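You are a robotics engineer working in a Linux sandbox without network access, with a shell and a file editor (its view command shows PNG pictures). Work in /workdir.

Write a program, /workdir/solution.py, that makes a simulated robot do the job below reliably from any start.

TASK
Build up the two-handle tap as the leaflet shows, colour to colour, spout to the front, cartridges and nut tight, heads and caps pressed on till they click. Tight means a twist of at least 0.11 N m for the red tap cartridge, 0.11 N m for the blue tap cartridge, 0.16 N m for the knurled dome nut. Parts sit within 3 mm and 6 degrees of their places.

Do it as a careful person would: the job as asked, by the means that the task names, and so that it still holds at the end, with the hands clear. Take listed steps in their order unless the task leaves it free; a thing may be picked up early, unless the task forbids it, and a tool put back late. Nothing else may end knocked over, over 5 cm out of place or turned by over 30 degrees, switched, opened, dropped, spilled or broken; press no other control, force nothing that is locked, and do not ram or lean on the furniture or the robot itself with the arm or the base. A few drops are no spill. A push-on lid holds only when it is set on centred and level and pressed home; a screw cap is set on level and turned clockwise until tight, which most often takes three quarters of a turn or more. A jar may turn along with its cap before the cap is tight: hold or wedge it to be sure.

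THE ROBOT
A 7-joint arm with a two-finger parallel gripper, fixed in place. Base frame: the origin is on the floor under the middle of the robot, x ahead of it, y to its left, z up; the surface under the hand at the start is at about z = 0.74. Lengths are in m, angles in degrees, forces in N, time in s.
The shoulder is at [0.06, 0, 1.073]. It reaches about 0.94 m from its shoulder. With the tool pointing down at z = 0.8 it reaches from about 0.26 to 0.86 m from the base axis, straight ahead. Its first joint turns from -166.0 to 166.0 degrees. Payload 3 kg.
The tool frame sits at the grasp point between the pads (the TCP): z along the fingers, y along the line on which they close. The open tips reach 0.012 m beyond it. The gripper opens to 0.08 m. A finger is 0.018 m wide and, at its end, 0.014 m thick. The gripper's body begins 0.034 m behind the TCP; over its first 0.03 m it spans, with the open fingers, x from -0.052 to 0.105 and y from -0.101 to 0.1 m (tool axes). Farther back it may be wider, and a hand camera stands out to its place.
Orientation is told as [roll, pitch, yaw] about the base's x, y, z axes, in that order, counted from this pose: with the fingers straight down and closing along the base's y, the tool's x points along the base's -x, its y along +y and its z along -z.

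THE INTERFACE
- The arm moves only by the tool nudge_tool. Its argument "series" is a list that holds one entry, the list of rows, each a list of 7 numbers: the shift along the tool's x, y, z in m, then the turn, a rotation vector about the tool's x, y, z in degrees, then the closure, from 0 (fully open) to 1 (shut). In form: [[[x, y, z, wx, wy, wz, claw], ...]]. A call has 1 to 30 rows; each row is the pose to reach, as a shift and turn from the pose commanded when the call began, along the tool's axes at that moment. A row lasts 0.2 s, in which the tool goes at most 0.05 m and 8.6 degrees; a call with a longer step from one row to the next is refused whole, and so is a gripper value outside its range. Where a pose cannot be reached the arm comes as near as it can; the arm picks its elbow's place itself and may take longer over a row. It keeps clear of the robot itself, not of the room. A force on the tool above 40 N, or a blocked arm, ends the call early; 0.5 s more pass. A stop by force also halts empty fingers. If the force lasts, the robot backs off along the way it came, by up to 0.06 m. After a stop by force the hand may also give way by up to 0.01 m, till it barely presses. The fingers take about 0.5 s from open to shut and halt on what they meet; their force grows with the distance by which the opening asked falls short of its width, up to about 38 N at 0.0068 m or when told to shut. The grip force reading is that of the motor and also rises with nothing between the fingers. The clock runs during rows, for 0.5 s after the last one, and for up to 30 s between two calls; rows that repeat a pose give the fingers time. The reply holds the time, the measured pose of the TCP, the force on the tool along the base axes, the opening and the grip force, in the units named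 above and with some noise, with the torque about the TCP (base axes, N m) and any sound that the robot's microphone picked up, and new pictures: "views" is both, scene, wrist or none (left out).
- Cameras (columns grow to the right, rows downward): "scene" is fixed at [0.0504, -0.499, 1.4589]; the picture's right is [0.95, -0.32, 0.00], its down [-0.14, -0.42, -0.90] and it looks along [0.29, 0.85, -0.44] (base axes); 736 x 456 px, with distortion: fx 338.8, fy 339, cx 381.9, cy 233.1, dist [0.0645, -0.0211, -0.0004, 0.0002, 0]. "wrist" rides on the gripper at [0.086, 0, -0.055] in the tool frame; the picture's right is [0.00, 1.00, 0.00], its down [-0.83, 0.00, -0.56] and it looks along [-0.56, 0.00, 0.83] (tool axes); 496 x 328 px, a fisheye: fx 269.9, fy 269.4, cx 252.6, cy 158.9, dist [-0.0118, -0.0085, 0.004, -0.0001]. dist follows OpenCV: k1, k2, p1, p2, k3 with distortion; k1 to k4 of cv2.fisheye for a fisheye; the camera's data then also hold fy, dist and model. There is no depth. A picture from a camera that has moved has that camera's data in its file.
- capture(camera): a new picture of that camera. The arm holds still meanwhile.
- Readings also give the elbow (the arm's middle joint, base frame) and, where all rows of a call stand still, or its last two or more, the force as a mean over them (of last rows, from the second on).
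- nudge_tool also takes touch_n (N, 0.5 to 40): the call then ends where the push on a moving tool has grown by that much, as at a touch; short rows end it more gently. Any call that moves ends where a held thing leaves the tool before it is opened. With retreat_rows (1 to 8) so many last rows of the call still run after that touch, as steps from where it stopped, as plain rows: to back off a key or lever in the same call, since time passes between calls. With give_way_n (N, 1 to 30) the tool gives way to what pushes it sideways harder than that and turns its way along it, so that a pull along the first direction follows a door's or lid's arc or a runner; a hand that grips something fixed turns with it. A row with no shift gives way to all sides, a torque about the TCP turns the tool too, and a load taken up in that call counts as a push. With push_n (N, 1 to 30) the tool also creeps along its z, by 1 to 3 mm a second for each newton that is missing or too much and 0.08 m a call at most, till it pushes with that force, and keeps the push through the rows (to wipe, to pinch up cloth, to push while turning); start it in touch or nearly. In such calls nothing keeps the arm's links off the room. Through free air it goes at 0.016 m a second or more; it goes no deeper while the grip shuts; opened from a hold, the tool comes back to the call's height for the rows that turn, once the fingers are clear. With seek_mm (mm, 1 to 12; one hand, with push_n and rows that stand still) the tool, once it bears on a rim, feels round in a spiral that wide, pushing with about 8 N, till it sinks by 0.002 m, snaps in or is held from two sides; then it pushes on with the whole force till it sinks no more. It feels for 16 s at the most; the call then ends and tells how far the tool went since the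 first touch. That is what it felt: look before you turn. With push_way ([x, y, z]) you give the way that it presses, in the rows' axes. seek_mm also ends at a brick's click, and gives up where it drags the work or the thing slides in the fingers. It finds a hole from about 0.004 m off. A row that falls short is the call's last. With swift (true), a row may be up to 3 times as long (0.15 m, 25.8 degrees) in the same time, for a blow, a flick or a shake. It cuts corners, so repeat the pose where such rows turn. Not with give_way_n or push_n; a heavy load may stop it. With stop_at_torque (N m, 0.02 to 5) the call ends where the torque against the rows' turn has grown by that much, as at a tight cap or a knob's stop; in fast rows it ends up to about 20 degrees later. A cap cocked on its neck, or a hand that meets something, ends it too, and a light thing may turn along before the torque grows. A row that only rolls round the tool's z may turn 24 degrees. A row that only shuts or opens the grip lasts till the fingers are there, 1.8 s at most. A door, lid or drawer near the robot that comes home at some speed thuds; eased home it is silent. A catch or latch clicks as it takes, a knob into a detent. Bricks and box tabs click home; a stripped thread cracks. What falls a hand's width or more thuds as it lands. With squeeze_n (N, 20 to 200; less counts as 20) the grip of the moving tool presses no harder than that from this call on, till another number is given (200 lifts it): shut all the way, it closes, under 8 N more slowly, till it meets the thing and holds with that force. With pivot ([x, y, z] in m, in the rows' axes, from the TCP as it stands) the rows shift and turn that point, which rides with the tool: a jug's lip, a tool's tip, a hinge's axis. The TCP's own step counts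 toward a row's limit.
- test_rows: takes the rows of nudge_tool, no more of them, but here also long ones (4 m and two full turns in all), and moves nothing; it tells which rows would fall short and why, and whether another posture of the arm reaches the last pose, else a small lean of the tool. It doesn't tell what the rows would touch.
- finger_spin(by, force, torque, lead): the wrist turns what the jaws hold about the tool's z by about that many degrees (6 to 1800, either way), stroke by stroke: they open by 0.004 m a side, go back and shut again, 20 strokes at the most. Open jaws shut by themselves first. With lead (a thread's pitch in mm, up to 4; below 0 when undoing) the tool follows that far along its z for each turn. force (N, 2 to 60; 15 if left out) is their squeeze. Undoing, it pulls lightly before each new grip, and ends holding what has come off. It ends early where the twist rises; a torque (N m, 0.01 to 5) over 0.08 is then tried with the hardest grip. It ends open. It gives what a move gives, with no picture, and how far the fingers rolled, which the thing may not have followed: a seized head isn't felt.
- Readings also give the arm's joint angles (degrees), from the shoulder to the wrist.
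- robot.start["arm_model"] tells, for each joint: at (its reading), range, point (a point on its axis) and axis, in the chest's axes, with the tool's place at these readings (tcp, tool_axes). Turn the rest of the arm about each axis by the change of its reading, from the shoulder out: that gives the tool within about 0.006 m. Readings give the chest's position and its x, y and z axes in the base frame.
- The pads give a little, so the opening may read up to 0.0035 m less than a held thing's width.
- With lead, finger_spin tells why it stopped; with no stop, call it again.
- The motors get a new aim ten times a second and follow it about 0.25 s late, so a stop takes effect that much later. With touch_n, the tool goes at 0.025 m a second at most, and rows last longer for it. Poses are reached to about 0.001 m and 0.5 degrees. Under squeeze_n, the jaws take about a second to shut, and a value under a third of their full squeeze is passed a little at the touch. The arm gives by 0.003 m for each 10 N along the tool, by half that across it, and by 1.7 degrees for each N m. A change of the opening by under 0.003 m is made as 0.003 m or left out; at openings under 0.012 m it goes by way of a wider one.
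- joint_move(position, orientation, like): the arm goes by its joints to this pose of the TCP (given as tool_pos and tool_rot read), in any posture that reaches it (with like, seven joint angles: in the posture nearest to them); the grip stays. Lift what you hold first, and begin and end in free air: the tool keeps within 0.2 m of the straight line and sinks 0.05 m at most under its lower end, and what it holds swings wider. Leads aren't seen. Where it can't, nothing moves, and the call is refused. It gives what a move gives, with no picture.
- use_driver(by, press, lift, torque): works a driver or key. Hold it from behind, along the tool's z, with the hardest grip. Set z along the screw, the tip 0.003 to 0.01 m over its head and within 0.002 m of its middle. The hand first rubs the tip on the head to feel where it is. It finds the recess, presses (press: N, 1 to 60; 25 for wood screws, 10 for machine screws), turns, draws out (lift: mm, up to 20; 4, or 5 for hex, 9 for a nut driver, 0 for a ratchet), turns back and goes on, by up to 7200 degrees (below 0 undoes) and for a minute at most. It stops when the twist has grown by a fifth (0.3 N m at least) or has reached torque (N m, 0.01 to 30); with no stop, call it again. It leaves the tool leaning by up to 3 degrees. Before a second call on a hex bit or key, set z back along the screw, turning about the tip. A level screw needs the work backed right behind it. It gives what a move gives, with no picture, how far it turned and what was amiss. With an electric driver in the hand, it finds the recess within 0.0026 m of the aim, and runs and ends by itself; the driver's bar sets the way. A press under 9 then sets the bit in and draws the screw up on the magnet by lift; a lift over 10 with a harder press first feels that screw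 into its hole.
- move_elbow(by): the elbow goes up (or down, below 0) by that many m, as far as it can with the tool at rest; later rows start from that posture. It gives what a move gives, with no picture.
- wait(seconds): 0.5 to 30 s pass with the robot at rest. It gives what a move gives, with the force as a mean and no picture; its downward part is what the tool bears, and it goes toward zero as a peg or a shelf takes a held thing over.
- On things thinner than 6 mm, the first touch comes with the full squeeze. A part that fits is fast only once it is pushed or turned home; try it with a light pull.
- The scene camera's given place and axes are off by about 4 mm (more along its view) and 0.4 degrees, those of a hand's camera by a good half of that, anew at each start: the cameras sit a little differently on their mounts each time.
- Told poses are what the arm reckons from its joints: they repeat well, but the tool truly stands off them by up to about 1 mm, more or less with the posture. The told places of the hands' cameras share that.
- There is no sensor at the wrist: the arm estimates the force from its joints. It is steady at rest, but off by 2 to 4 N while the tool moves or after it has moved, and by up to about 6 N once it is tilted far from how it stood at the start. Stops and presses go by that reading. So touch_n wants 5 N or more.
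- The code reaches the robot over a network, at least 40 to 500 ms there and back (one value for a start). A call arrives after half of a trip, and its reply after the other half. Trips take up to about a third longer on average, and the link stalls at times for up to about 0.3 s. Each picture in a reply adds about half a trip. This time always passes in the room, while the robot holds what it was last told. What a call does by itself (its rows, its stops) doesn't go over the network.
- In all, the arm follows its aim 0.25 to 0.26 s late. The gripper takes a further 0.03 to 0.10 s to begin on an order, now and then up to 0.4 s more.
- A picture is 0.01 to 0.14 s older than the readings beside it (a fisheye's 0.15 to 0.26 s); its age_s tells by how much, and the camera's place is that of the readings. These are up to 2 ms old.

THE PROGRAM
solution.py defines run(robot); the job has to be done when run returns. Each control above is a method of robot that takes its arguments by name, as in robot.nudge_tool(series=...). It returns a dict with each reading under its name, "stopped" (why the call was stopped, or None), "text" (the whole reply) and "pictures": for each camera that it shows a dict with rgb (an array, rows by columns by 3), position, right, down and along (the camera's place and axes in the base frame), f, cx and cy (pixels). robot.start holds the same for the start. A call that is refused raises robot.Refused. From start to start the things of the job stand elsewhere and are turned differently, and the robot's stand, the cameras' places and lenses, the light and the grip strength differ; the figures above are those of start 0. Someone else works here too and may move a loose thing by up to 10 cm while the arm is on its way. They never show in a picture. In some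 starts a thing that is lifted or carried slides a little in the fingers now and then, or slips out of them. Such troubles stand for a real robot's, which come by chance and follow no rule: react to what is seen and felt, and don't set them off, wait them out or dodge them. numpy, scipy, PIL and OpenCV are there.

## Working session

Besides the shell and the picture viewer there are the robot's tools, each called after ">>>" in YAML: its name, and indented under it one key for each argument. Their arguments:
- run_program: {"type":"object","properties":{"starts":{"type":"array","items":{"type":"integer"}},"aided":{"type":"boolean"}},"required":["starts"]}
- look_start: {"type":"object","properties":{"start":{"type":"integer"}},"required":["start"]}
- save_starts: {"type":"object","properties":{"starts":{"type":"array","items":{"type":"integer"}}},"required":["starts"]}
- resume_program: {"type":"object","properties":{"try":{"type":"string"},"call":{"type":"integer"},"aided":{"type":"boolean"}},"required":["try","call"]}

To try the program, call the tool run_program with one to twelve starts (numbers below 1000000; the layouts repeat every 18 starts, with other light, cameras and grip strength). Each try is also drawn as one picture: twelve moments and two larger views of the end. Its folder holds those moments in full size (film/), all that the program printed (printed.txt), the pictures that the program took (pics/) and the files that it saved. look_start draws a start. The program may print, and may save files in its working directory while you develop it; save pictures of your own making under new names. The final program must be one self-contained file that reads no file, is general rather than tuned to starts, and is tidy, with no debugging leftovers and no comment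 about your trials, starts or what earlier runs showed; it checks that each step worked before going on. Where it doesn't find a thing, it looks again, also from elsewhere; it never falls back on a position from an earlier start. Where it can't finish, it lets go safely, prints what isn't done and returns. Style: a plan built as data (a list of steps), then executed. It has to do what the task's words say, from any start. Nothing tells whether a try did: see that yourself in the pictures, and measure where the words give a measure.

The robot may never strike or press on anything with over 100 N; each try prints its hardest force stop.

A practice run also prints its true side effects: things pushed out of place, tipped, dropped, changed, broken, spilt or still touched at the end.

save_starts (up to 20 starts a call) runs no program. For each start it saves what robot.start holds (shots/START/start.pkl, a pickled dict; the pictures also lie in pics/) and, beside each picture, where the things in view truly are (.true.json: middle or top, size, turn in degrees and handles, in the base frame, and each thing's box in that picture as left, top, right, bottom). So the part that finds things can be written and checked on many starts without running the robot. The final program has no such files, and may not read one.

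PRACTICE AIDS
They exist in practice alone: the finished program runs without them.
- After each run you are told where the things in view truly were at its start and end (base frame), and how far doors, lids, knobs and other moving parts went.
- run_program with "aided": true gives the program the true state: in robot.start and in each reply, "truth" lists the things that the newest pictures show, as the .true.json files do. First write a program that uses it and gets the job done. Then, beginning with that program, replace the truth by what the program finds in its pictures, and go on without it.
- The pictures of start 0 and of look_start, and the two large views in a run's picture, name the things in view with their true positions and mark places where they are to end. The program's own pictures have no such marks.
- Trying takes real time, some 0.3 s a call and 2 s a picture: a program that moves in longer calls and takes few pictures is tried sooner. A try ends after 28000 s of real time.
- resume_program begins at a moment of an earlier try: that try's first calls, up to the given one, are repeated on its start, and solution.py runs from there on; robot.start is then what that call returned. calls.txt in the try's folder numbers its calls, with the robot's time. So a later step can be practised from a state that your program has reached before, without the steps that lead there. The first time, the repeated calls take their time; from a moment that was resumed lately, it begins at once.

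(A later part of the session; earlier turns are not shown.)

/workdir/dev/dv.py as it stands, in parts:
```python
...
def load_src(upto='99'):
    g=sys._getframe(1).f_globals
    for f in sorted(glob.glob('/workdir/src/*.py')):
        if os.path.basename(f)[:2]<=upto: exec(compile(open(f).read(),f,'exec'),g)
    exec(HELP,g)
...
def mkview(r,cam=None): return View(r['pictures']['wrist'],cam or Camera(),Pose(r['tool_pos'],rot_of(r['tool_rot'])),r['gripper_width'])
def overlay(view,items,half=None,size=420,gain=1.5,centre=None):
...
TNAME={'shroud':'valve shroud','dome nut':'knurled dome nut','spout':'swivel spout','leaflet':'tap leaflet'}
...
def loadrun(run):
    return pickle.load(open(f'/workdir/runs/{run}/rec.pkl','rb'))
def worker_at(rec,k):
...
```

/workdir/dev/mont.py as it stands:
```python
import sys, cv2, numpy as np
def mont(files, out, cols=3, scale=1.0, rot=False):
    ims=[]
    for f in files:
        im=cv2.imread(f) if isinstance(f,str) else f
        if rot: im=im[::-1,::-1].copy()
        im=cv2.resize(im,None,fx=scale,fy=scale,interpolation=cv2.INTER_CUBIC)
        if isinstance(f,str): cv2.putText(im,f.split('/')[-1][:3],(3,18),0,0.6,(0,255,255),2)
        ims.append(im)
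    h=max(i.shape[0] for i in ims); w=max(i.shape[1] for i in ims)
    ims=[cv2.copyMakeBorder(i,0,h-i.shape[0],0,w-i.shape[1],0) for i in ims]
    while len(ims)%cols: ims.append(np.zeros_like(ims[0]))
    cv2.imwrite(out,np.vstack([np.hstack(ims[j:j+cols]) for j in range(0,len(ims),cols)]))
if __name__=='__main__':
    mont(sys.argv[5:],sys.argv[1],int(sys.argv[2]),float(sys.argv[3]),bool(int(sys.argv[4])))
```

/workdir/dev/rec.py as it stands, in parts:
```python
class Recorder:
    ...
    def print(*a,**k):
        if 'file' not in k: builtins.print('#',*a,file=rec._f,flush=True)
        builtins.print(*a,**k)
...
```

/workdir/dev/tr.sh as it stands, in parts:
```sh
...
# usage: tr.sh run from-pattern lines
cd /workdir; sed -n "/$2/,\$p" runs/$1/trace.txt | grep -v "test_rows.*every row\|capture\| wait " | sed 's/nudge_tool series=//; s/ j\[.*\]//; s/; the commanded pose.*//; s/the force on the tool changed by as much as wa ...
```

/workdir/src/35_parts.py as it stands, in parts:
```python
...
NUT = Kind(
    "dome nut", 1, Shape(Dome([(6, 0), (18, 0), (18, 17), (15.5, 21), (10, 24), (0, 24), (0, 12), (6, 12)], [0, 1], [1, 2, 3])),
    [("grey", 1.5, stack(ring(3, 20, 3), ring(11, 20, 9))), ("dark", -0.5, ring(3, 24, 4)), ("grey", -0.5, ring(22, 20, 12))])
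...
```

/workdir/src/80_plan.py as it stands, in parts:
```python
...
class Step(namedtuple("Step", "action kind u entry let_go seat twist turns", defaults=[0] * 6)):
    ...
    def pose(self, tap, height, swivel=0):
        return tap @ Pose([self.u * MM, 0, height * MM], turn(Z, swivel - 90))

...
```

```bash
cd /workdir; grep -n "^#" runs/048_start27/trace.txt | cut -c1-170 | sed -n '75,140p'; cat src/30_fit.py
```

```text
874:#   SLID knurled dome nut call 674 [-2.93 -0.58 -0.7 ] 56 w 0.0345
876:# >> let_go [1515s]
886:# Setback: the dome nut is not between the fingers.
887:# >> free_hand [1524s]
888:# >> let_go [1524s]
892:# >> survey [1527s]
894:# >> unwind [1528s]
939:# >> unwind [1562s]
940:# >> unwind [1562s]
941:# >> screw_on dome nut@0 [1562s]
948:# Setback: the dome nut is not between the fingers.
949:# >> free_hand [1570s]
950:# >> let_go [1570s]
954:# >> survey [1572s]
956:# >> unwind [1573s]
1004:# >> unwind [1611s]
1005:# >> unwind [1611s]
1006:# >> screw_on dome nut@0 [1611s]
1013:# Setback: the dome nut is not between the fingers.
1014:# >> free_hand [1618s]
1015:# >> let_go [1618s]
1019:# >> survey [1620s]
1021:# >> unwind [1621s]
1066:# >> unwind [1654s]
1070:# >> unwind [1658s]
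1071:# >> screw_on dome nut@0 [1658s]
1080:# Setback: the dome nut is not between the fingers.
1081:# >> free_hand [1666s]
1082:# >> let_go [1666s]
1086:# >> survey [1668s]
1088:# >> unwind [1669s]
1133:# >> unwind [1705s]
1137:# >> unwind [1709s]
1138:# >> screw_on dome nut@0 [1709s]
1146:# Setback: the dome nut is not between the fingers.
1147:# >> free_hand [1715s]
1148:# >> let_go [1715s]
1152:# >> survey [1718s]
1154:# >> unwind [1719s]
1199:# >> unwind [1754s]
1203:# >> unwind [1757s]
1204:# >> screw_on dome nut@0 [1757s]
1211:# Setback: the dome nut is not between the fingers.

# ---------------------------------------------------------------- shapes and their fit to pictures

def ring(radius, z, count):
    t = np.linspace(0, 2 * np.pi, count, endpoint=False)
    return np.stack([radius * np.cos(t), radius * np.sin(t), z + 0 * t], 1)


def line(a, b, spacing):
    return np.linspace(a, b, 2 + int(np.linalg.norm(np.subtract(b, a)) / spacing))


class Lathe:
    """A turned solid. profile is a closed polygon of (radius, height); rims and walls are the
    corners and sides of it, by number, that show as edges; marks are further painted circles."""

    GRID = 0.25 * MM

    def __init__(self, profile, rims, walls, marks=(), at=(0, 0, 0)):
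        self.profile, self.at = np.array(profile) * MM, np.array(at) * MM
        self.circles = [self.profile[i] for i in rims] + [np.array(m) * MM for m in marks]
        self.walls = [self.profile[[i, (i + 1) % len(profile)]] for i in walls]
        self.radius, self.height = self.profile.max(0)
        cells = (self.profile / self.GRID).round().astype(np.int32)
        solid = np.zeros(cells.max(0)[::-1] + 3, np.uint8)
        cv2.fillPoly(solid, [cells], 1)
        self.solid = cv2.erode(solid, np.ones((3, 3), np.uint8)).astype(bool)

    def holds(self, points):
        q = points - self.at
        r = np.minimum(np.hypot(q[..., 0], q[..., 1]) / self.GRID + 0.5, self.solid.shape[1] - 1)
        z = np.clip(q[..., 2] / self.GRID + 0.5, -1, self.solid.shape[0] - 1)
        return self.solid[np.floor(z).astype(int), r.astype(int)]

    def outline(self, eye):
        """Points and tangents of all edges for an eye at this place, hidden ones included."""
        eye, points, tangents = eye - self.at, [], []
        for r, z in self.circles:
            points.append(ring(r, z, max(16, int(2 * np.pi * r / (1.8 * MM)))))
            tangents.append(np.cross(Z, points[-1]) / r)
        for (r0, z0), (r1, z1) in self.walls:
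            cosine = (r0 + (eye[2] - z0) * (r1 - r0) / (z1 - z0)) / (np.hypot(*eye[:2]) + 1e-9)
            if abs(cosine) >= 1:
                continue
            count = max(1, int(np.hypot(r1 - r0, z1 - z0) / (1.5 * MM)))
            for t in np.arctan2(eye[1], eye[0]) + np.array([-1, 1]) * np.arccos(cosine):
                a, b = (np.array([r * np.cos(t), r * np.sin(t), z]) for r, z in ((r0, z0), (r1, z1)))
                points.append(a + (b - a) * ((np.arange(count) + 0.5) / count)[:, None])
                tangents.append(np.tile(unit(b - a), (count, 1)))
        return np.concatenate(points) + self.at, np.concatenate(tangents)

    def skin(self):
        rings = np.concatenate([line(a, b, 6 * MM)[:-1] for a, b in zip(self.profile, np.roll(self.profile, -1, 0))])
        return np.concatenate([ring(r, z, 1 + int(2 * np.pi * r / (5 * MM))) for r, z in rings]) + self.at


class Dome(Lathe):
    """A chrome dome on a drum. It mirrors the table, so from above its one clear edge is the mirrored horizon."""

    DRUM, RISE = 15.5 * MM, 7.5 * MM

    def outline(self, eye):
        if unit(eye)[2] < 0.3:
            return super().outline(eye)
        out, points = ring(1, 0, 48), self.DRUM * Z
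        for _ in range(2):
            sight = unit(eye - points)
            slope = np.arctan2(sight[..., 2], np.sum(sight * out, -1))[:, None] / 2
            t = np.arctan2(self.RISE * np.sin(slope), 0.84 * self.radius * np.cos(slope))
            points = out * self.radius * (0.13 + 0.84 * np.cos(t)) + Z * (self.DRUM + self.RISE * np.sin(t))
        return points, unit(np.roll(points, -1, 0) - np.roll(points, 1, 0))

    def holds(self, points):
        return super().holds(points) & (points[..., 2] < self.DRUM)


class Box:
    """A block between two corners; one without height is a painted patch."""

    def __init__(self, low, high, spacing=5):
        self.low, self.high, self.spacing = np.array(low) * MM, np.array(high) * MM, spacing * MM
        corners = np.unique(list(itertools.product(*zip(self.low, self.high))), axis=0)
        edges = [line(a, b, 0.6 * self.spacing)[1:-1] for a, b in itertools.combinations(corners, 2)
                 if np.sum(a != b) == 1 and np.linalg.norm(b - a) > 1.5 * self.spacing]
        self.points = np.concatenate(edges)
        self.tangents = np.concatenate([np.tile(unit(edge[-1] - edge[0]), (len(edge), 1)) for edge in edges])

    def holds(self, points):
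        return np.all((points > self.low + 0.2 * MM) & (points < self.high - 0.2 * MM), -1)

    def outline(self, eye):
        return self.points, self.tangents

    def skin(self):
        points = np.array(list(itertools.product(*(line(a, b, self.spacing) for a, b in zip(self.low, self.high)))))
        return points[~self.holds(points) & ((points[:, 2] > self.low[2]) | (self.high[2] == self.low[2]))]


class Tube:
    """A round tube along a line of points."""

    def __init__(self, path, radius):
        path, self.radius = np.array(path) * MM, radius * MM
        self.segments = list(zip(path[:-1], path[1:]))

    def holds(self, points):
        inside = np.zeros(points.shape[:-1], bool)
        for a, b in self.segments:
            t = np.clip((points - a) @ (b - a) / np.sum((b - a) ** 2), 0, 1)
            inside |= np.linalg.norm(points - a - t[..., None] * (b - a), axis=-1) < self.radius - 0.4 * MM
        return inside

    def outline(self, eye):
        points, tangents = [], []
        for a, b in self.segments:
            count = max(1, int(np.linalg.norm(b - a) / (2 * MM)))
            middle = a + (b - a) * ((np.arange(count) + 0.5) / count)[:, None]
            aside = self.radius * unit(np.cross(b - a, eye - middle))
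            points += [middle + aside, middle - aside]
            tangents.append(np.tile(unit(b - a), (2 * count, 1)))
        return np.concatenate(points), np.concatenate(tangents)

    def skin(self):
        return np.concatenate([at + ring(self.radius, 0, 10) @ swing(Z, b - a).T
                               for a, b in self.segments for at in line(a, b, 6 * MM)])


class Shape:
    """A rigid thing made of pieces that may hide each other."""

    STEPS = np.geomspace(0.8, 70, 26)[:, None] * MM

    def __init__(self, *pieces):
        self.pieces = pieces
        self.skin = np.concatenate([piece.skin() for piece in pieces])

    def edges(self, view, pose):
        """Points and tangents, in the shape's own frame, of the edges that the view can show."""
        eye = pose.local(view.pose.p)
        points, tangents = map(np.concatenate, zip(*(piece.outline(eye) for piece in self.pieces)))
        sight = unit(eye - points)
        rays = points[:, None] + sight[:, None] * self.STEPS
        seen = ~np.any([piece.holds(rays).any(1) for piece in self.pieces], 0)
        seen &= np.abs(np.sum(sight * tangents, 1)) < 0.97
        return points[seen], tangents[seen]


def agreement(shape, pose, view):
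    """How well the shape's edges show in the view (0 to 1), and the share of them that is in sight."""
    points, tangents = shape.edges(view, pose)
    _, _, strength, seen = view.edge_profiles(pose.at(points), tangents @ pose.R.T, 3)
    if seen.sum() < 8:
        return 0.0, 0.0
    worth = edge_worth(strength[seen])
    on, off = worth[:, 5:8].max(1), np.minimum(worth[:, :2].max(1), worth[:, -2:].max(1))
    return float(np.mean(on - 0.5 * off)), float(seen.mean())


def fit(shape, views, place, spread, reaches=(4, 3, 2, 1.5, 1.5)):
    """Parameters x with which the shape at place(x, view) lies best on the pictures' edges.

    spread is the size that each parameter is expected to have; reaches are the widths, in
    pixels, in which edges are looked for, round by round.
    """
    spread = np.asarray(spread, float)
    x = np.zeros(len(spread))
    for reach in reaches:
        slopes, gaps, weights = [], [], []
        for view in views:
            pose = place(x, view)
            points, tangents = shape.edges(view, pose)
            px, normal, strength, seen = view.edge_profiles(pose.at(points), tangents @ pose.R.T, reach + 0.5)
            offsets = np.linspace(-reach - 0.5, reach + 0.5, strength.shape[1])
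            left, mid, right = strength[:, :-2], strength[:, 1:-1], strength[:, 2:]
            merit = (mid >= left) * (mid > right) * edge_worth(mid / 2) * np.exp(-(offsets[1:-1] / reach) ** 2)
            pick = np.arange(len(px)), merit.argmax(1)
            bend = np.minimum(left[pick] - 2 * mid[pick] + right[pick], -1e-6)
            gaps.append(offsets[1:-1][pick[1]] + np.clip(0.25 * (left[pick] - right[pick]) / bend, -0.25, 0.25))
            weights.append(edge_worth(mid[pick]) * (merit[pick] > 0) * seen)
            moved = [view.project(place(x + 0.01 * step, view).at(points)) for step in np.diag(spread)]
            slopes.append(np.stack([np.sum((m - px) * normal, 1) * 100 for m in moved], 1))
        slope, gap, weight = map(np.concatenate, (slopes, gaps, weights))
        step = np.zeros(len(x))
        for _ in range(5):
            w = weight / (1 + ((gap - slope @ step) / (0.33 * reach)) ** 2)
            step = np.linalg.solve(slope.T * w @ slope + np.eye(len(x)), slope.T @ (w * gap) - x / spread)
        x = x + step * spread
    return x
```

```bash
cd /workdir/dev; cat > i5.py <<'E'
from dv import *
load_src()
rec=loadrun('048_start27'); D=rec['dump']
ims=[]
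for k,e in enumerate(D):
    if e[0]=='inspect':
        k2=next(j for j in range(k,len(D)) if D[j][0]=='/inspect'); w=worker_at(rec,k2)
        reps=[r for _,r in rec['pics'][e[2]:D[k2][2]]]
        tr=[t for r in reps for t in (r['truth']['things'] if isinstance(r['truth'],dict) else r['truth']) if 'nut' in t['name']]
        nut=[t for t in w.scene.things if t.kind is NUT]
        print(k,e[2],len(reps),tr[:1],nut and (nut[0].middle*1e3,nut[0].pose.axis))
        if nut and len(ims)<20:
            for r in reps:
                v=mkview(r,w.arm.camera); ims.append(overlay(v,[(NUT.shape,nut[0].pose)],size=300))
mont(ims,'m.png',4)
E
OMP_NUM_THREADS=1 python i5.py | cut -c1-520; ls ../runs | tr '\n' ' '; ls *.py | tr '\n' ' '
```

```text
11 11 4 [{'name': 'knurled dome nut', 'centre': [0.283, 0.509, 0.758], 'size': [0.036, 0.036, 0.024], 'yaw': -132.0, 'tilt': 90, 'foot_top_z': [0.735, 0.781]}] []
13 15 4 [{'name': 'knurled dome nut', 'centre': [0.283, 0.509, 0.758], 'size': [0.036, 0.036, 0.024], 'yaw': -132.0, 'tilt': 90, 'foot_top_z': [0.735, 0.781]}] []
16 19 4 [{'name': 'knurled dome nut', 'centre': [0.283, 0.509, 0.758], 'size': [0.036, 0.036, 0.024], 'yaw': -132.0, 'tilt': 90, 'foot_top_z': [0.735, 0.781]}] (array([284.1 , 509.52, 756.91]), array([ 0.75, -0.66,  0.02]))
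81 58 4 [{'name': 'knurled dome nut', 'centre': [0.283, 0.509, 0.758], 'size': [0.036, 0.036, 0.024], 'yaw': -132.0, 'tilt': 90, 'foot_top_z': [0.735, 0.781]}] []
84 62 4 [{'name': 'knurled dome nut', 'centre': [0.283, 0.509, 0.758], 'size': [0.036, 0.036, 0.024], 'yaw': -132.0, 'tilt': 90, 'foot_top_z': [0.735, 0.781]}] (array([284.02, 509.3 , 756.83]), array([ 0.75, -0.66,  0.02]))
102 72 3 [{'name': 'knurled dome nut', 'centre': [0.539, 0.353, 0.758], 'size': [0.036, 0.036, 0.024], 'yaw': -70.0, 'tilt': 90, 'foot_top_z': [0.736, 0.78]}] (array([539.4 , 354.34, 757.35]), array([0.94, 0.34, 0.03]))
112 77 4 [{'name': 'knurled dome nut', 'centre': [0.542, 0.333, 0.758], 'size': [0.036, 0.036, 0.024], 'yaw': -9.0, 'tilt': 90, 'foot_top_z': [0.738, 0.779]}] (array([543.17, 330.13, 758.83]), array([0.08, 0.36, 0.93]))
002_start8 003_start8 004_start8 005_start8 006_start8 007_start0 007_start6 007_start8 008_start9 009_start9 010_start9 011_start9 012_start9 013_start9 014_start0 014_start11 015_start1 015_start2 015_start3 015_start4 015_start5 015_start6 015_start7 015_start8 016_start10 016_start12 016_start13 016_start14 016_start15 016_start16 016_start17 016_start9 017_start3 018_start3 019_start3 020_start9 021_start9 022_start9 023_start9 024_start9 025_start9 026_start9 027_start9 028_start9 029_start9 030_start16 030_start4 030_start8 031_start8 032_start8 033_start4 034_start4 035_start11 035_start4 035_start5 035_start8 036_start0 036_start1 036_start2 036_start3 037_start0 038_start0 039_start0 039_start1 039_start16 039_start8 040_start8 041_start8 042_start0 042_start1 042_start6 042_start8 043_start6 044_start6 045_start0 045_start4 045_start7 045_start8 046_start7 047_start27 047_start28 048_start27 _e.py _res.py _state.py ba0.py base0.py dv.py e1.py e1h.py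 e2.py e3.py e4.py e5.py e6.py e7.py e8.py f1.py f2.py f3.py f4.py findtap0.py findtap1.py g1.py g2.py g3.py g4.py grid.py h1.py h10.py h2.py h3.py h4.py h5.py h6.py h7.py h8.py h9.py hook.py i1.py i2.py i3.py i4.py i5.py mkdata.py mont.py n1.py n2.py n3.py n4.py p1.py p2.py p3.py p4.py p5.py p6.py p7.py q1.py rec.py s1.py state.py state2.py sub.py t1.py t2.py t3.py t4.py t5.py t6.py t7.py tomo.py v1.py v2.py vis0.py x0.py z1.py z2.py z3.py z4.py z5.py z6.py z7.py z8.py z9.py 
```

View /workdir/dev/m.png

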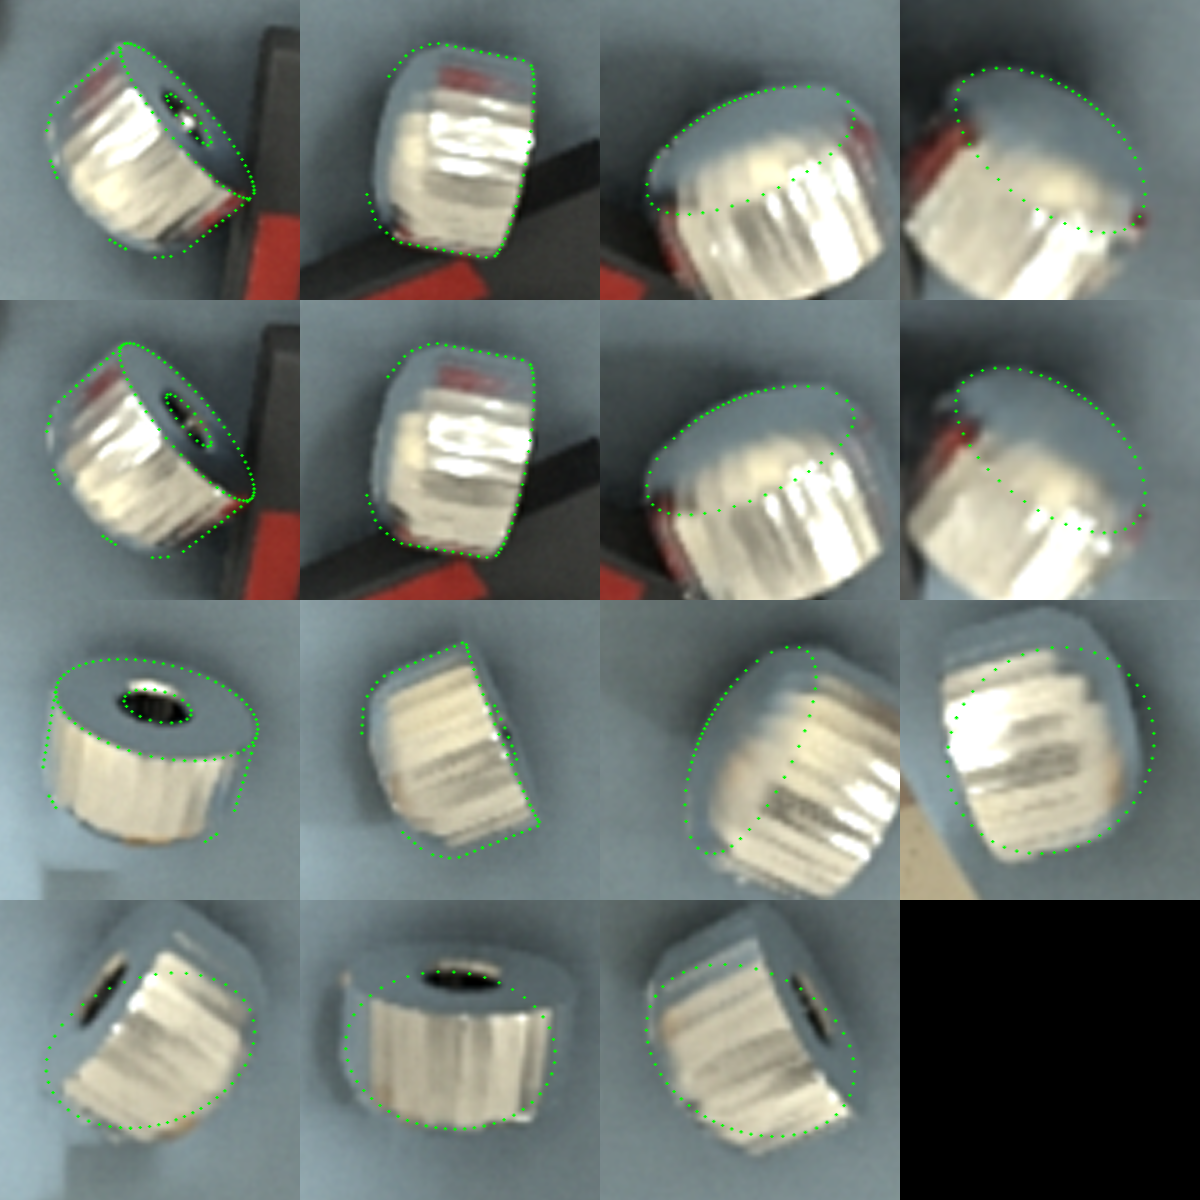

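```bash
cd /workdir/dev; cat > mkinsp.py <<'E'
from dv import *
load_src()
out=[]
for f in sorted(glob.glob('/workdir/runs/*/rec.pkl')):
    run=f.split('/')[-2]
    try: rec=loadrun(run)
    except Exception as e: continue
    D=rec.get('dump') or []
    for k,e in enumerate(D):
        if not isinstance(e,tuple) or e[0]!='inspect' or not isinstance(e[-1],dict): continue
        k2=next((j for j in range(k,len(D)) if D[j][0]=='/inspect'),None)
        if k2 is None: continue
        reps=[r for _,r in rec['pics'][e[2]:D[k2][2]]]; name=e[3][0]
        if not reps or not reps[0].get('truth'): continue
        tr={tuple(t['centre']):t for r in reps for t in (r['truth']['things'] if isinstance(r['truth'],dict) else r['truth']) if t['name']==TNAME.get(name,name)}
        V=[mkview(r) for r in reps]; A=sum(np.eye(3)-np.outer(v.pose.axis,v.pose.axis) for v in V); 
        aim=np.linalg.lstsq(A,sum((np.eye(3)-np.outer(v.pose.axis,v.pose.axis))@v.pose.p for v in V),rcond=None)[0]
        t=min(tr.values(),key=lambda t:np.linalg.norm(t['centre']-aim),default=None)
        dist=np.linalg.norm(V[0].pose.p-aim)
        out.append(dict(run=run,k=k,name=name,state=e[4],reps=[{x:r[x] for x in ('pictures','tool_pos','tool_rot','gripper_width')} for r in reps],aim=aim,truth=t,wide=len(e[3])>1))
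        print(len(out)-1,run,k,name,len(reps),t and (t['tilt'],round(np.linalg.norm((t['centre']-aim)[:2])*1e3)),len(e[3]))
pickle.dump(out,open('/workdir/data/insp.pkl','wb'))
E
OMP_NUM_THREADS=1 python mkinsp.py; head -30 n4.py; ls -la ../data | tail -8
```

```text
0 030_start16 109 spout 3 (12, 1) 1
1 035_start11 128 spout 3 (17, 2) 1
2 035_start5 43 red cartridge 3 (102, 0) 1
3 035_start5 49 red cartridge 3 (102, 14) 1
4 035_start5 67 red cartridge 3 (102, 2) 1
5 035_start5 77 red cartridge 3 (102, 1) 1
6 035_start5 145 spout 3 (0, 1) 1
7 035_start8 129 spout 3 (12, 0) 1
8 036_start2 43 red cartridge 3 (102, 1) 1
9 036_start2 53 red cartridge 3 (102, 1) 1
10 036_start2 75 red cartridge 3 (102, 2) 1
11 036_start2 149 spout 2 (17, 2) 1
12 036_start2 153 spout 2 (17, 1) 1
13 036_start2 157 spout 2 (17, 2) 1
14 036_start2 161 spout 2 (17, 2) 1
15 036_start2 165 spout 2 (17, 2) 1
16 036_start2 169 spout 2 (17, 1) 1
17 036_start2 173 spout 2 (17, 2) 1
18 036_start2 191 spout 2 (17, 2) 1
19 036_start2 201 spout 3 (11, 2) 1
20 036_start3 113 spout 3 (0, 3) 1
21 036_start3 123 spout 3 (12, 1) 1
22 042_start0 47 blue cartridge 4 (0, 1) 1
23 042_start1 124 spout 3 (0, 1) 1
24 042_start1 134 spout 4 (11, 1) 1
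25 042_start1 204 red cap 3 (0, 1) 1
26 042_start6 43 red cartridge 4 (102, 1) 1
27 042_start6 53 red cartridge 4 (102, 1) 1
28 042_start6 127 spout 4 (0, 3) 1
29 042_start6 222 blue head 4 (180, 1) 1
30 042_start6 232 blue head 4 (180, 1) 1
31 042_start6 240 blue head 4 (0, 32) 1
32 042_start8 50 base ring 1 (0, 57) 1
33 042_start8 68 base ring 1 (0, 55) 1
34 042_start8 86 base ring 1 (0, 159) 1
35 042_start8 104 base ring 1 (0, 55) 1
36 045_start0 107 spout 2 (90, 4) 1
37 045_start0 117 spout 4 (90, 2) 1
38 045_start0 129 spout 4 (12, 5) 1
39 045_start4 107 spout 4 (0, 1) 1
40 045_start7 121 spout 3 (76, 6) 1
41 045_start7 131 spout 4 (11, 15) 1
42 045_start7 153 glide ring 3 (0, 23) 1
43 045_start7 159 glide ring 3 (0, 24) 1
44 045_start7 165 glide ring 3 (0, 25) 1
45 045_start7 171 glide ring 3 (0, 24) 1
46 045_start7 177 glide ring 3 (0, 24) 1
47 045_start7 183 glide ring 3 (0, 24) 1
48 045_start7 189 glide ring 3 (0, 24) 1
49 045_start7 195 glide ring 3 (0, 25) 1
50 045_start7 201 glide ring 3 (0, 25) 1
51 045_start7 207 glide ring 3 (0, 25) 1
52 045_start7 213 glide ring 3 (0, 25) 1
53 045_start7 233 glide ring 3 (0, 1) 1
54 045_start7 239 glide ring 3 (0, 25) 1
55 045_start7 245 glide ring 3 (0, 24) 1
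56 045_start7 251 glide ring 3 (0, 24) 1
57 045_start7 257 glide ring 3 (0, 26) 1
58 045_start7 263 glide ring 3 (0, 24) 1
59 045_start7 269 glide ring 3 (0, 23) 1
60 045_start7 275 glide ring 3 (0, 24) 1
61 045_start7 281 glide ring 3 (0, 24) 1
62 045_start7 287 glide ring 3 (0, 24) 1
63 045_start7 293 glide ring 3 (0, 24) 1
64 045_start7 299 glide ring 3 (0, 23) 1
65 045_start7 319 glide ring 3 (0, 1) 1
66 045_start7 325 glide ring 3 (0, 23) 1
67 045_start7 331 glide ring 3 (0, 23) 1
68 045_start7 337 glide ring 3 (0, 23) 1
69 045_start7 343 glide ring 3 (0, 23) 1
70 045_start7 349 glide ring 3 (0, 23) 1
71 045_start7 355 glide ring 3 (0, 24) 1
72 045_start7 361 glide ring 3 (0, 24) 1
73 045_start7 367 glide ring 3 (0, 25) 1
74 045_start7 373 glide ring 3 (0, 24) 1
75 045_start7 379 glide ring 3 (0, 25) 1
76 045_start7 385 glide ring 3 (0, 24) 1
77 045_start7 405 glide ring 3 (0, 0) 1
78 045_start7 411 glide ring 3 (0, 23) 1
79 045_start7 417 glide ring 3 (0, 24) 1
80 045_start7 423 glide ring 3 (0, 23) 1
81 045_start7 429 glide ring 3 (0, 24) 1
82 045_start7 435 glide ring 3 (0, 24) 1
83 045_start7 441 glide ring 3 (0, 23) 1
84 045_start7 447 glide ring 3 (0, 25) 1
85 045_start7 453 glide ring 3 (0, 25) 1
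86 045_start7 459 glide ring 3 (0, 25) 1
87 045_start7 465 glide ring 3 (0, 24) 1
88 045_start7 471 glide ring 3 (0, 24) 1
89 045_start7 491 glide ring 3 (0, 1) 1
90 045_start7 497 glide ring 3 (0, 25) 1
91 045_start7 503 glide ring 3 (0, 26) 1
92 045_start7 509 glide ring 3 (0, 25) 1
93 045_start7 515 glide ring 3 (0, 25) 1
94 045_start7 521 glide ring 3 (0, 25) 1
95 045_start7 527 glide ring 3 (0, 25) 1
96 045_start7 533 glide ring 3 (0, 25) 1
97 045_start7 539 glide ring 3 (0, 24) 1
98 045_start7 545 glide ring 3 (0, 25) 1
99 045_start7 551 glide ring 3 (0, 24) 1
100 045_start7 557 glide ring 3 (0, 25) 1
101 045_start7 577 glide ring 3 (0, 2) 1
102 045_start7 583 glide ring 3 (0, 25) 1
103 045_start7 589 glide ring 3 (0, 24) 1
104 045_start7 595 glide ring 3 (0, 25) 1
105 045_start7 601 glide ring 3 (0, 23) 1
106 045_start7 607 glide ring 3 (0, 24) 1
107 045_start7 613 glide ring 3 (0, 25) 1
108 045_start7 619 glide ring 3 (0, 24) 1
109 045_start7 625 glide ring 3 (0, 25) 1
110 045_start7 631 glide ring 3 (0, 24) 1
111 045_start7 637 glide ring 3 (0, 23) 1
112 045_start7 643 glide ring 3 (0, 24) 1
113 045_start7 663 glide ring 3 (0, 0) 1
114 045_start7 669 glide ring 3 (0, 23) 1
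115 045_start7 675 glide ring 3 (0, 25) 1
116 045_start7 681 glide ring 3 (0, 23) 1
117 045_start7 687 glide ring 3 (0, 23) 1
118 045_start7 693 glide ring 3 (0, 24) 1
119 045_start7 699 glide ring 3 (0, 24) 1
120 045_start7 705 glide ring 3 (0, 24) 1
121 045_start7 711 glide ring 3 (0, 24) 1
122 045_start7 717 glide ring 3 (0, 24) 1
123 045_start7 723 glide ring 3 (0, 23) 1
124 045_start7 729 glide ring 3 (0, 24) 1
125 045_start8 27 base ring 4 (0, 1) 1
126 045_start8 37 base ring 4 (0, 1) 1
127 045_start8 49 base ring 4 (23, 3) 1
128 045_start8 59 base ring 4 (0, 1) 1
129 045_start8 99 red cartridge 4 (102, 0) 1
130 045_start8 109 red cartridge 4 (101, 1) 1
131 045_start8 121 red cartridge 4 (0, 2) 1
132 045_start8 229 spout 4 (12, 4) 1
133 045_start8 299 red cap 4 (0, 1) 1
134 046_start7 8 glide ring 3 (0, 2) 1
135 046_start7 18 glide ring 4 (0, 1) 1
136 048_start27 11 dome nut 4 (90, 335) 3
137 048_start27 13 dome nut 4 (90, 8) 3
138 048_start27 16 dome nut 4 (90, 5) 1
139 048_start27 81 dome nut 4 (90, 1) 3
140 048_start27 84 dome nut 4 (90, 4) 1
141 048_start27 102 dome nut 3 (90, 4) 1
142 048_start27 112 dome nut 4 (90, 3) 1
from dv import *
load_src()
out=[]
for st,p,V in pickle.load(open('/tmp/nut.pkl','rb')):
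    V=[View(pic,Camera(Pose(*m),tint),Pose(*tool),w) for pic,m,tint,tool,w in V]
    for d in ([3,0,0],[-2,3,0],[0,-3,0]):
        q,f=refine(NUT,Pose(p+np.array(d)*MM),V[:4]); out.append([*(q.p-p)[:2]*1e3,f])
print(np.array(out).reshape(-1,9))
-rw-r--r--  1 agent agent     86467 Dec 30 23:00 scene2.pkl
-rw-r--r--  1 agent agent     88579 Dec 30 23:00 scene3.pkl
-rw-r--r--  1 agent agent     66574 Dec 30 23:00 scene4.pkl
-rw-r--r--  1 agent agent     75166 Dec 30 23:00 scene5.pkl
-rw-r--r--  1 agent agent     70510 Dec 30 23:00 scene6.pkl
-rw-r--r--  1 agent agent     84883 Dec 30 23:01 scene7.pkl
-rw-r--r--  1 agent agent     95443 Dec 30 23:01 scene8.pkl
-rw-r--r--  1 agent agent     67078 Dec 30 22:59 scene9.pkl
```

```bash
cd /workdir; ls /tmp/*.pkl; for r in 045_start0 045_start4 045_start7 045_start8 047_start27 047_start28; do echo $r $(ls -l --time-style=+%T runs/$r/pics/000_scene.png runs/$r/film.png runs/$r/solution.py | awk '{print $6}') $(grep -o '\[[0-9]*s\]' runs/$r/trace.txt 2>/dev/null | tail -1); done; ls -l --time-style=+%T runs/047_start2[78]/pics/0[01]*_wrist.png | awk '{print $6,$7}' | head -12; cat dev/h10.py | head -60
```

```text
/tmp/nut.pkl
/tmp/t.pkl
045_start0 00:00:00 00:00:00 13:57:17 [1158s]
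045_start4 00:00:00 00:00:00 13:57:17 [1003s]
045_start7 00:00:00 00:00:00 13:57:17 [3634s]
045_start8 00:00:00 00:00:00 13:57:16 [1483s]
047_start27 00:00:00 00:00:00 16:32:56
047_start28 00:00:00 00:00:00 16:32:56
00:00:00 runs/047_start27/pics/000_wrist.png
00:00:00 runs/047_start27/pics/003_wrist.png
00:00:00 runs/047_start27/pics/007_wrist.png
00:00:00 runs/047_start27/pics/012_wrist.png
00:00:00 runs/047_start27/pics/017_wrist.png
00:00:00 runs/047_start28/pics/000_wrist.png
00:00:00 runs/047_start28/pics/003_wrist.png
00:00:00 runs/047_start28/pics/007_wrist.png
00:00:00 runs/047_start28/pics/012_wrist.png
00:00:00 runs/047_start28/pics/017_wrist.png
from dv import *
load_src()
rec=loadrun('045_start7')
for k,d in enumerate(rec['dump']):
    if d[0] in('lay','screw_on','shove') and d[1]<470:
        w=worker_at(rec,k); sc=w.scene
        t=max(sc.loose(GLIDE_RING),key=lambda t:t.pose.p[1]); ob=sc.obstacles([t])
        print(d[0],d[1],d[3],sc.tap.local(t.pose.p)*1e3,ease(t,PLAN[6].goals(sc.tap),ob),next(transfers(t,spots(sc,t,np.eye(3),ob),ob,True),[np.inf])[0])
```

```bash
cd /workdir; sed -n 711,886p runs/048_start27/trace.txt | grep -v "test_rows.*every row\|refine\|views=wrist" | sed 's/nudge_tool series=//; s/ j\[.*\]//; s/; the commanded pose.*//; s/the force on the tool changed by as much as was asked/touch/' | cut -c1-200
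```

```text
# >> take dome nut grip(c4.0 w36 lean22 roll-20) [1366s]
562 1rows claw0.42 t1584.2 p[0.2772, 0.4989, 0.83] r[-20.2, -7.9, 142.4] F[1.5, 1.9, 0.4] Tz0.11 w0.046
564 2rows claw0.42 t1585.7 p[0.2487, 0.5327, 0.8629] r[-20.2, -7.9, 142.3] F[0.2, -1.8, -0.3] Tz-0.17 w0.046 
567 2rows claw0.42 t1588.3 p[0.2772, 0.4986, 0.8301] r[-20.3, -8.0, 142.5] F[-0.4, 0.2, 1.1] Tz0.01 w0.046 
569 5rows claw0.42 touch_n=8 t1593.0 p[0.282, 0.5046, 0.7727] r[-19.0, -8.2, 142.3] F[-0.2, 1.2, 0.9] Tz0.02 w0.046 
570 3rows claw0.42 touch_n=8 t1594.3 p[0.2837, 0.505, 0.7662] r[-19.0, -8.2, 142.3] F[-0.1, -0.3, -0.1] Tz0.03 w0.046 
571 1rows claw1.00 squeeze_n=22 t1596.0 p[0.2838, 0.5049, 0.7661] r[-19.5, -7.9, 142.0] F[0.9, -1.4, 1.2] Tz0.12 w0.0352
# >> put_down  [1376s]
572 2rows claw1.00 touch_n=20.0 t1599.6 p[0.2833, 0.5048, 0.8369] r[-19.5, -7.9, 142.0] F[0.0, -1.2, -1.1] Tz0.06 w0.0352 
# HELD knurled dome nut [-0.47  0.26 -0.76] 1
574 17rows claw1.00 t1604.1 p[0.5443, 0.353, 0.8301] r[-20.6, -7.9, -158.3] F[0.4, -0.2, 1.2] Tz0.12 w0.035 
# HELD knurled dome nut [-1.01 -0.11 -1.34] 5
575 2rows claw1.00 touch_n=8 t1606.9 p[0.5442, 0.3529, 0.78] r[-20.2, -7.6, -157.8] F[-0.8, -1.4, 0.7] Tz-0.04 w0.035 
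576 5rows claw1.00 touch_n=6 t1608.7 p[0.544, 0.3528, 0.767] r[-20.2, -7.6, -157.8] F[0.6, -1.3, -0.2] Tz-0.02 w0.035 
# >> let_go [1391s]
577 1rows claw0.46 t1609.9 p[0.5441, 0.3529, 0.7671] r[-20.5, -8.0, -157.8] F[-0.3, -1.3, -0.6] Tz-0.11 w0.043
578 1rows claw0.46 touch_n=16 t1611.7 p[0.5473, 0.3445, 0.7903] r[-20.5, -8.0, -157.8] F[0.2, -1.9, -1.9] Tz-0.08 w0.043 
# >> inspect dome nut [1394s]
579 test_rows series=5rows claw0.46  would fall short: row 4, 5 (row 4: joint 2, 7 at its end (1 is at the shoulder); short by 0.004 m and 103.0 degrees; another posture of the arm reaches the last po
580 test_rows series=5rows claw0.46  would fall short: row 5 (row 5: joint 2, 7 at its end (1 is at the shoulder); short by 0.002 m and 53.0 degrees; another posture of the arm reaches the last pose)
581 test_rows series=5rows claw0.46  would fall short: row 5 (row 5: joint 2, 7 at its end (1 is at the shoulder); short by 0.002 m and 51.0 degrees; another posture of the arm reaches the last pose)
582 test_rows series=5rows claw0.46  would fall short: row 5 (row 5: joint 2, 7 at its end (1 is at the shoulder); short by 0.002 m and 48.0 degrees; another posture of the arm reaches the last pose)
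583 test_rows series=5rows claw0.46  would fall short: row 4, 5 (row 4: joint 2, 7 at its end (1 is at the shoulder); short by 0.007 m and 99.0 degrees; another posture of the arm reaches the last pos
584 test_rows series=5rows claw0.46  would fall short: row 5 (row 5: joint 2, 7 at its end (1 is at the shoulder); short by 0.003 m and 48.0 degrees; another posture of the arm reaches the last pose)
585 test_rows series=5rows claw0.46  would fall short: row 5 (row 5: joint 2, 7 at its end (1 is at the shoulder); short by 0.003 m and 44.0 degrees; another posture of the arm reaches the last pose)
586 test_rows series=5rows claw0.46  would fall short: row 5 (row 5: joint 2, 7 at its end (1 is at the shoulder); short by 0.003 m and 42.0 degrees; another posture of the arm reaches the last pose)
587 test_rows series=5rows claw0.46  would fall short: row 5 (row 5: joint 7 at its end (1 is at the shoulder); short by 0.003 m and 39.0 degrees; another posture of the arm reaches the last pose)
588 test_rows series=5rows claw0.46  would fall short: row 5 (row 5: joint 7 at its end (1 is at the shoulder); short by 0.003 m and 36.0 degrees; another posture of the arm reaches the last pose)
589 test_rows series=5rows claw0.46  would fall short: row 5 (row 5: joint 7 at its end (1 is at the shoulder); short by 0.003 m and 33.0 degrees; another posture of the arm reaches the last pose)
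590 test_rows series=5rows claw0.46  would fall short: row 5 (row 5: joint 7 at its end (1 is at the shoulder); short by 0.003 m and 30.0 degrees; another posture of the arm reaches the last pose)
592 2rows claw0.46 touch_n=20.0 t1617.7 p[0.5468, 0.3444, 0.8299] r[-20.5, -8.0, -157.8] F[1.6, -0.5, 0.4] Tz0.06 w0.043 
594 23rows claw0.46 t1623.4 p[0.5309, 0.3495, 0.8479] r[-0.1, -0.1, 31.1] F[-0.2, -1.8, 0.5] Tz0.06 w0.043 
598 8rows claw0.46 t1627.5 p[0.5413, 0.3603, 0.8483] r[0.0, 9.8, 86.6] F[0.6, -1.0, 0.5] Tz-0.02 w0.043 
602 8rows claw0.46 t1631.6 p[0.5499, 0.3487, 0.8478] r[-0.1, 0.1, 141.6] F[0.3, -0.7, 1.6] Tz0.09 w0.043 
#   inspect dome nut 3 0.32 tilt 88
# >> turn_over dome nut [1416s]
610 test_rows series=8rows claw0.46  would fall short: row 5, 6, 7, 8 (row 5: joint 2, 7 at its end (1 is at the shoulder); short by 0.002 m and 54.0 degrees; another posture of the arm reaches the la
612 test_rows series=8rows claw0.46  would fall short: row 5, 6, 7, 8 (row 5: joint 2, 7 at its end (1 is at the shoulder); short by 0.002 m and 56.0 degrees; another posture of the arm reaches the la
613 test_rows series=7rows claw0.46  would fall short: row 7 (row 7: the arm would meet the robot's body; short by 0.002 m and 14.0 degrees; another posture of the arm reaches the last pose)
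617 test_rows series=7rows claw0.46  would fall short: row 7 (row 7: the arm would meet the robot's body; short by 0.002 m and 14.0 degrees; another posture of the arm reaches the last pose)
# >> take dome nut grip(c0.5 w36 lean2 roll-0) [1435s]
624 1rows claw0.42 t1648.1 p[0.55, 0.3486, 0.8478] r[0.0, 0.1, 141.5] F[0.0, -0.8, 1.7] Tz0.08 w0.046
626 16rows claw0.42 t1652.3 p[0.5815, 0.3698, 0.849] r[0.0, -2.2, 20.0] F[0.4, 0.1, 0.9] Tz0.08 w0.046 
629 2rows claw0.42 t1655.0 p[0.5393, 0.354, 0.8236] r[0.0, -2.4, 20.2] F[0.3, 0.0, 2.0] Tz0.1 w0.046 
631 5rows claw0.42 touch_n=8 t1659.7 p[0.5399, 0.3534, 0.7641] r[-3.2, -4.3, 19.4] F[1.2, -0.6, 1.1] Tz0.11 w0.046 
632 3rows claw0.42 touch_n=8 t1661.0 p[0.5397, 0.3535, 0.758] r[-3.2, -4.3, 19.4] F[0.2, -0.5, 2.7] Tz0.11 w0.046 
633 1rows claw1.00 squeeze_n=22 t1662.8 p[0.5397, 0.3535, 0.7579] r[-3.2, -4.3, 19.4] F[0.0, -0.3, 2.9] Tz0.12 w0.0348
# >> put_down  [1446s]
634 2rows claw1.00 touch_n=20.0 t1666.3 p[0.5396, 0.3532, 0.8282] r[-3.2, -4.2, 19.4] F[0.2, -0.6, -1.7] Tz-0.06 w0.0348 
# HELD knurled dome nut [ 0.84 -0.06  0.51] 4
636 8rows claw1.00 t1669.0 p[0.5403, 0.3357, 0.8195] r[0.1, -2.0, 79.8] F[-0.8, 0.1, -1.1] Tz0.1 w0.0348 
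# HELD knurled dome nut [ 1.94 -0.08  0.8 ] 4
637 2rows claw1.00 touch_n=8 t1671.8 p[0.5411, 0.3359, 0.7697] r[0.1, -2.0, 80.2] F[-0.4, -1.5, -0.8] Tz-0.01 w0.0348 
638 5rows claw1.00 touch_n=6 t1673.8 p[0.5415, 0.3352, 0.758] r[0.1, -2.0, 80.2] F[-1.1, -1.2, 0.2] Tz-0.09 w0.0348 stopped in row 5: touch
# >> let_go [1461s]
639 1rows claw0.47 t1675.4 p[0.5415, 0.3352, 0.758] r[0.1, -2.0, 80.2] F[-1.5, -1.2, 0.3] Tz-0.09 w0.0428
640 1rows claw0.47 touch_n=16 t1677.2 p[0.5415, 0.3351, 0.7828] r[0.1, -2.0, 80.2] F[1.0, -0.2, -0.5] Tz-0.12 w0.0428 
# >> inspect dome nut [1464s]
642 2rows claw0.47 touch_n=20.0 t1679.9 p[0.5412, 0.3352, 0.823] r[0.1, -2.0, 80.2] F[0.3, 0.5, 0.2] Tz-0.1 w0.0428 
644 14rows claw0.47 t1683.7 p[0.5446, 0.3346, 0.8483] r[-0.1, 9.8, -25.4] F[-0.2, -1.2, 0.4] Tz0.03 w0.0428 
648 8rows claw0.47 t1687.8 p[0.5309, 0.3299, 0.8479] r[0.1, 0.2, 29.8] F[0.7, -0.5, 1.1] Tz-0.06 w0.0428 
652 8rows claw0.47 t1691.9 p[0.5414, 0.3398, 0.8488] r[0.0, 9.9, 84.8] F[-0.1, -0.7, 1.4] Tz-0.03 w0.0428 
656 8rows claw0.47 t1696.0 p[0.5494, 0.3284, 0.8478] r[-0.1, 0.1, 140.0] F[0.5, 1.1, 0.9] Tz-0.03 w0.0428 
#   inspect dome nut 4 0.34 tilt 21
# >> take dome nut grip(c1.2 w36 lean21 roll-0) [1479s]
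659 1rows claw0.42 t1699.5 p[0.5494, 0.3285, 0.8479] r[-0.1, 0.1, 140.0] F[0.7, 1.0, 0.8] Tz-0.05 w0.0457
661 9rows claw0.42 t1702.3 p[0.5524, 0.3714, 0.8351] r[0.1, 21.6, 77.7] F[0.3, -2.1, 1.2] Tz-0.04 w0.0457 
664 2rows claw0.42 t1704.9 p[0.5431, 0.3317, 0.8263] r[0.2, 21.4, 78.1] F[-0.1, 1.3, 2.1] Tz0.02 w0.0457 
666 6rows claw0.42 touch_n=8 t1709.6 p[0.5445, 0.3318, 0.7681] r[-2.1, 28.3, 74.9] F[1.6, -0.5, 2.0] Tz0.03 w0.0457 
667 3rows claw0.42 touch_n=8 t1710.9 p[0.5445, 0.3315, 0.7624] r[-2.2, 28.3, 74.9] F[-0.4, -1.6, 1.7] Tz0.04 w0.0457 
668 1rows claw1.00 squeeze_n=22 t1712.7 p[0.5441, 0.3314, 0.7624] r[-2.1, 28.3, 74.9] F[-0.7, -2.0, 2.0] Tz0.03 w0.0352
669 2rows claw1.00 touch_n=20.0 t1716.2 p[0.5443, 0.3307, 0.8321] r[-2.1, 28.4, 74.9] F[1.1, -0.4, 1.2] Tz-0.24 w0.0352 
# HELD knurled dome nut [-3.46 -0.3   1.13] 61
671 10rows claw1.00 t1719.4 p[0.3997, 0.5755, 0.8774] r[0.0, -0.1, 89.1] F[1.7, -1.3, 0.5] Tz-0.09 w0.0352 
# HELD knurled dome nut [-3.27 -0.35  0.73] 62
672 1rows claw1.00 touch_n=8 t1720.9 p[0.3994, 0.5755, 0.8714] r[0.0, 0.0, 89.1] F[0.4, -0.8, -0.1] Tz-0.01 w0.035 stopped in row 1: touch
673 5rows claw1.00 touch_n=6 t1722.2 p[0.3993, 0.5754, 0.8714] r[0.0, 0.0, 89.1] F[0.9, -0.6, 0.6] Tz-0.03 w0.035 stopped in row 3: touch
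674 8rows claw1.00 push_n=10 push_way=[-0.0, -0.0, 1.0] seek_mm=4 t1729.8 p[0.3985, 0.5838, 0.8579] r[0.0, -1.5, 89.5] F[0.4, -1.5, 5.2] Tz0.03 w0.0345 | stopped in row 8: it sank and bears again, or 
#   SLID knurled dome nut call 674 [-2.93 -0.58 -0.7 ] 56 w 0.0345
675 1rows claw1.00 t1730.7 p[0.3985, 0.5838, 0.858] r[0.0, -1.5, 89.6] F[0.8, -1.3, 5.4] Tz0.03 w0.0345 
# >> let_go [1515s]
676 1rows claw0.47 t1731.9 p[0.3982, 0.5841, 0.8569] r[0.0, -1.5, 89.6] F[-0.1, 0.0, 2.4] Tz0.01 w0.0425 | heard: thud
677 1rows claw0.47 touch_n=16 t1733.7 p[0.3981, 0.5838, 0.8825] r[0.0, -1.5, 89.6] F[-0.5, -1.1, 0.6] Tz-0.1 w0.0425 
679 1rows claw0.47 touch_n=20.0 t1735.7 p[0.3981, 0.5838, 0.9023] r[0.0, -1.5, 89.6] F[0.0, 0.4, 1.1] Tz0.0 w0.0425 
680 1rows claw0.45 t1736.7 p[0.3981, 0.5838, 0.9022] r[0.0, -1.5, 89.6] F[0.0, 0.4, 1.3] Tz-0.01 w0.0425
682 8rows claw0.45 t1739.4 p[0.3997, 0.5757, 0.8999] r[-0.2, -0.1, 149.4] F[1.3, -0.5, 0.7] Tz0.01 w0.0425 
683 1rows claw0.45 touch_n=8 t1741.7 p[0.3998, 0.5749, 0.86] r[-0.2, -0.1, 149.2] F[0.2, -0.1, 1.7] Tz0.15 w0.0425 
684 7rows claw1.00 squeeze_n=26 t1743.9 p[0.4003, 0.5758, 0.8601] r[0.0, 0.0, 29.1] F[1.3, 0.8, 1.2] Tz-0.07 w0.0 
# Setback: the dome nut is not between the fingers.
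```

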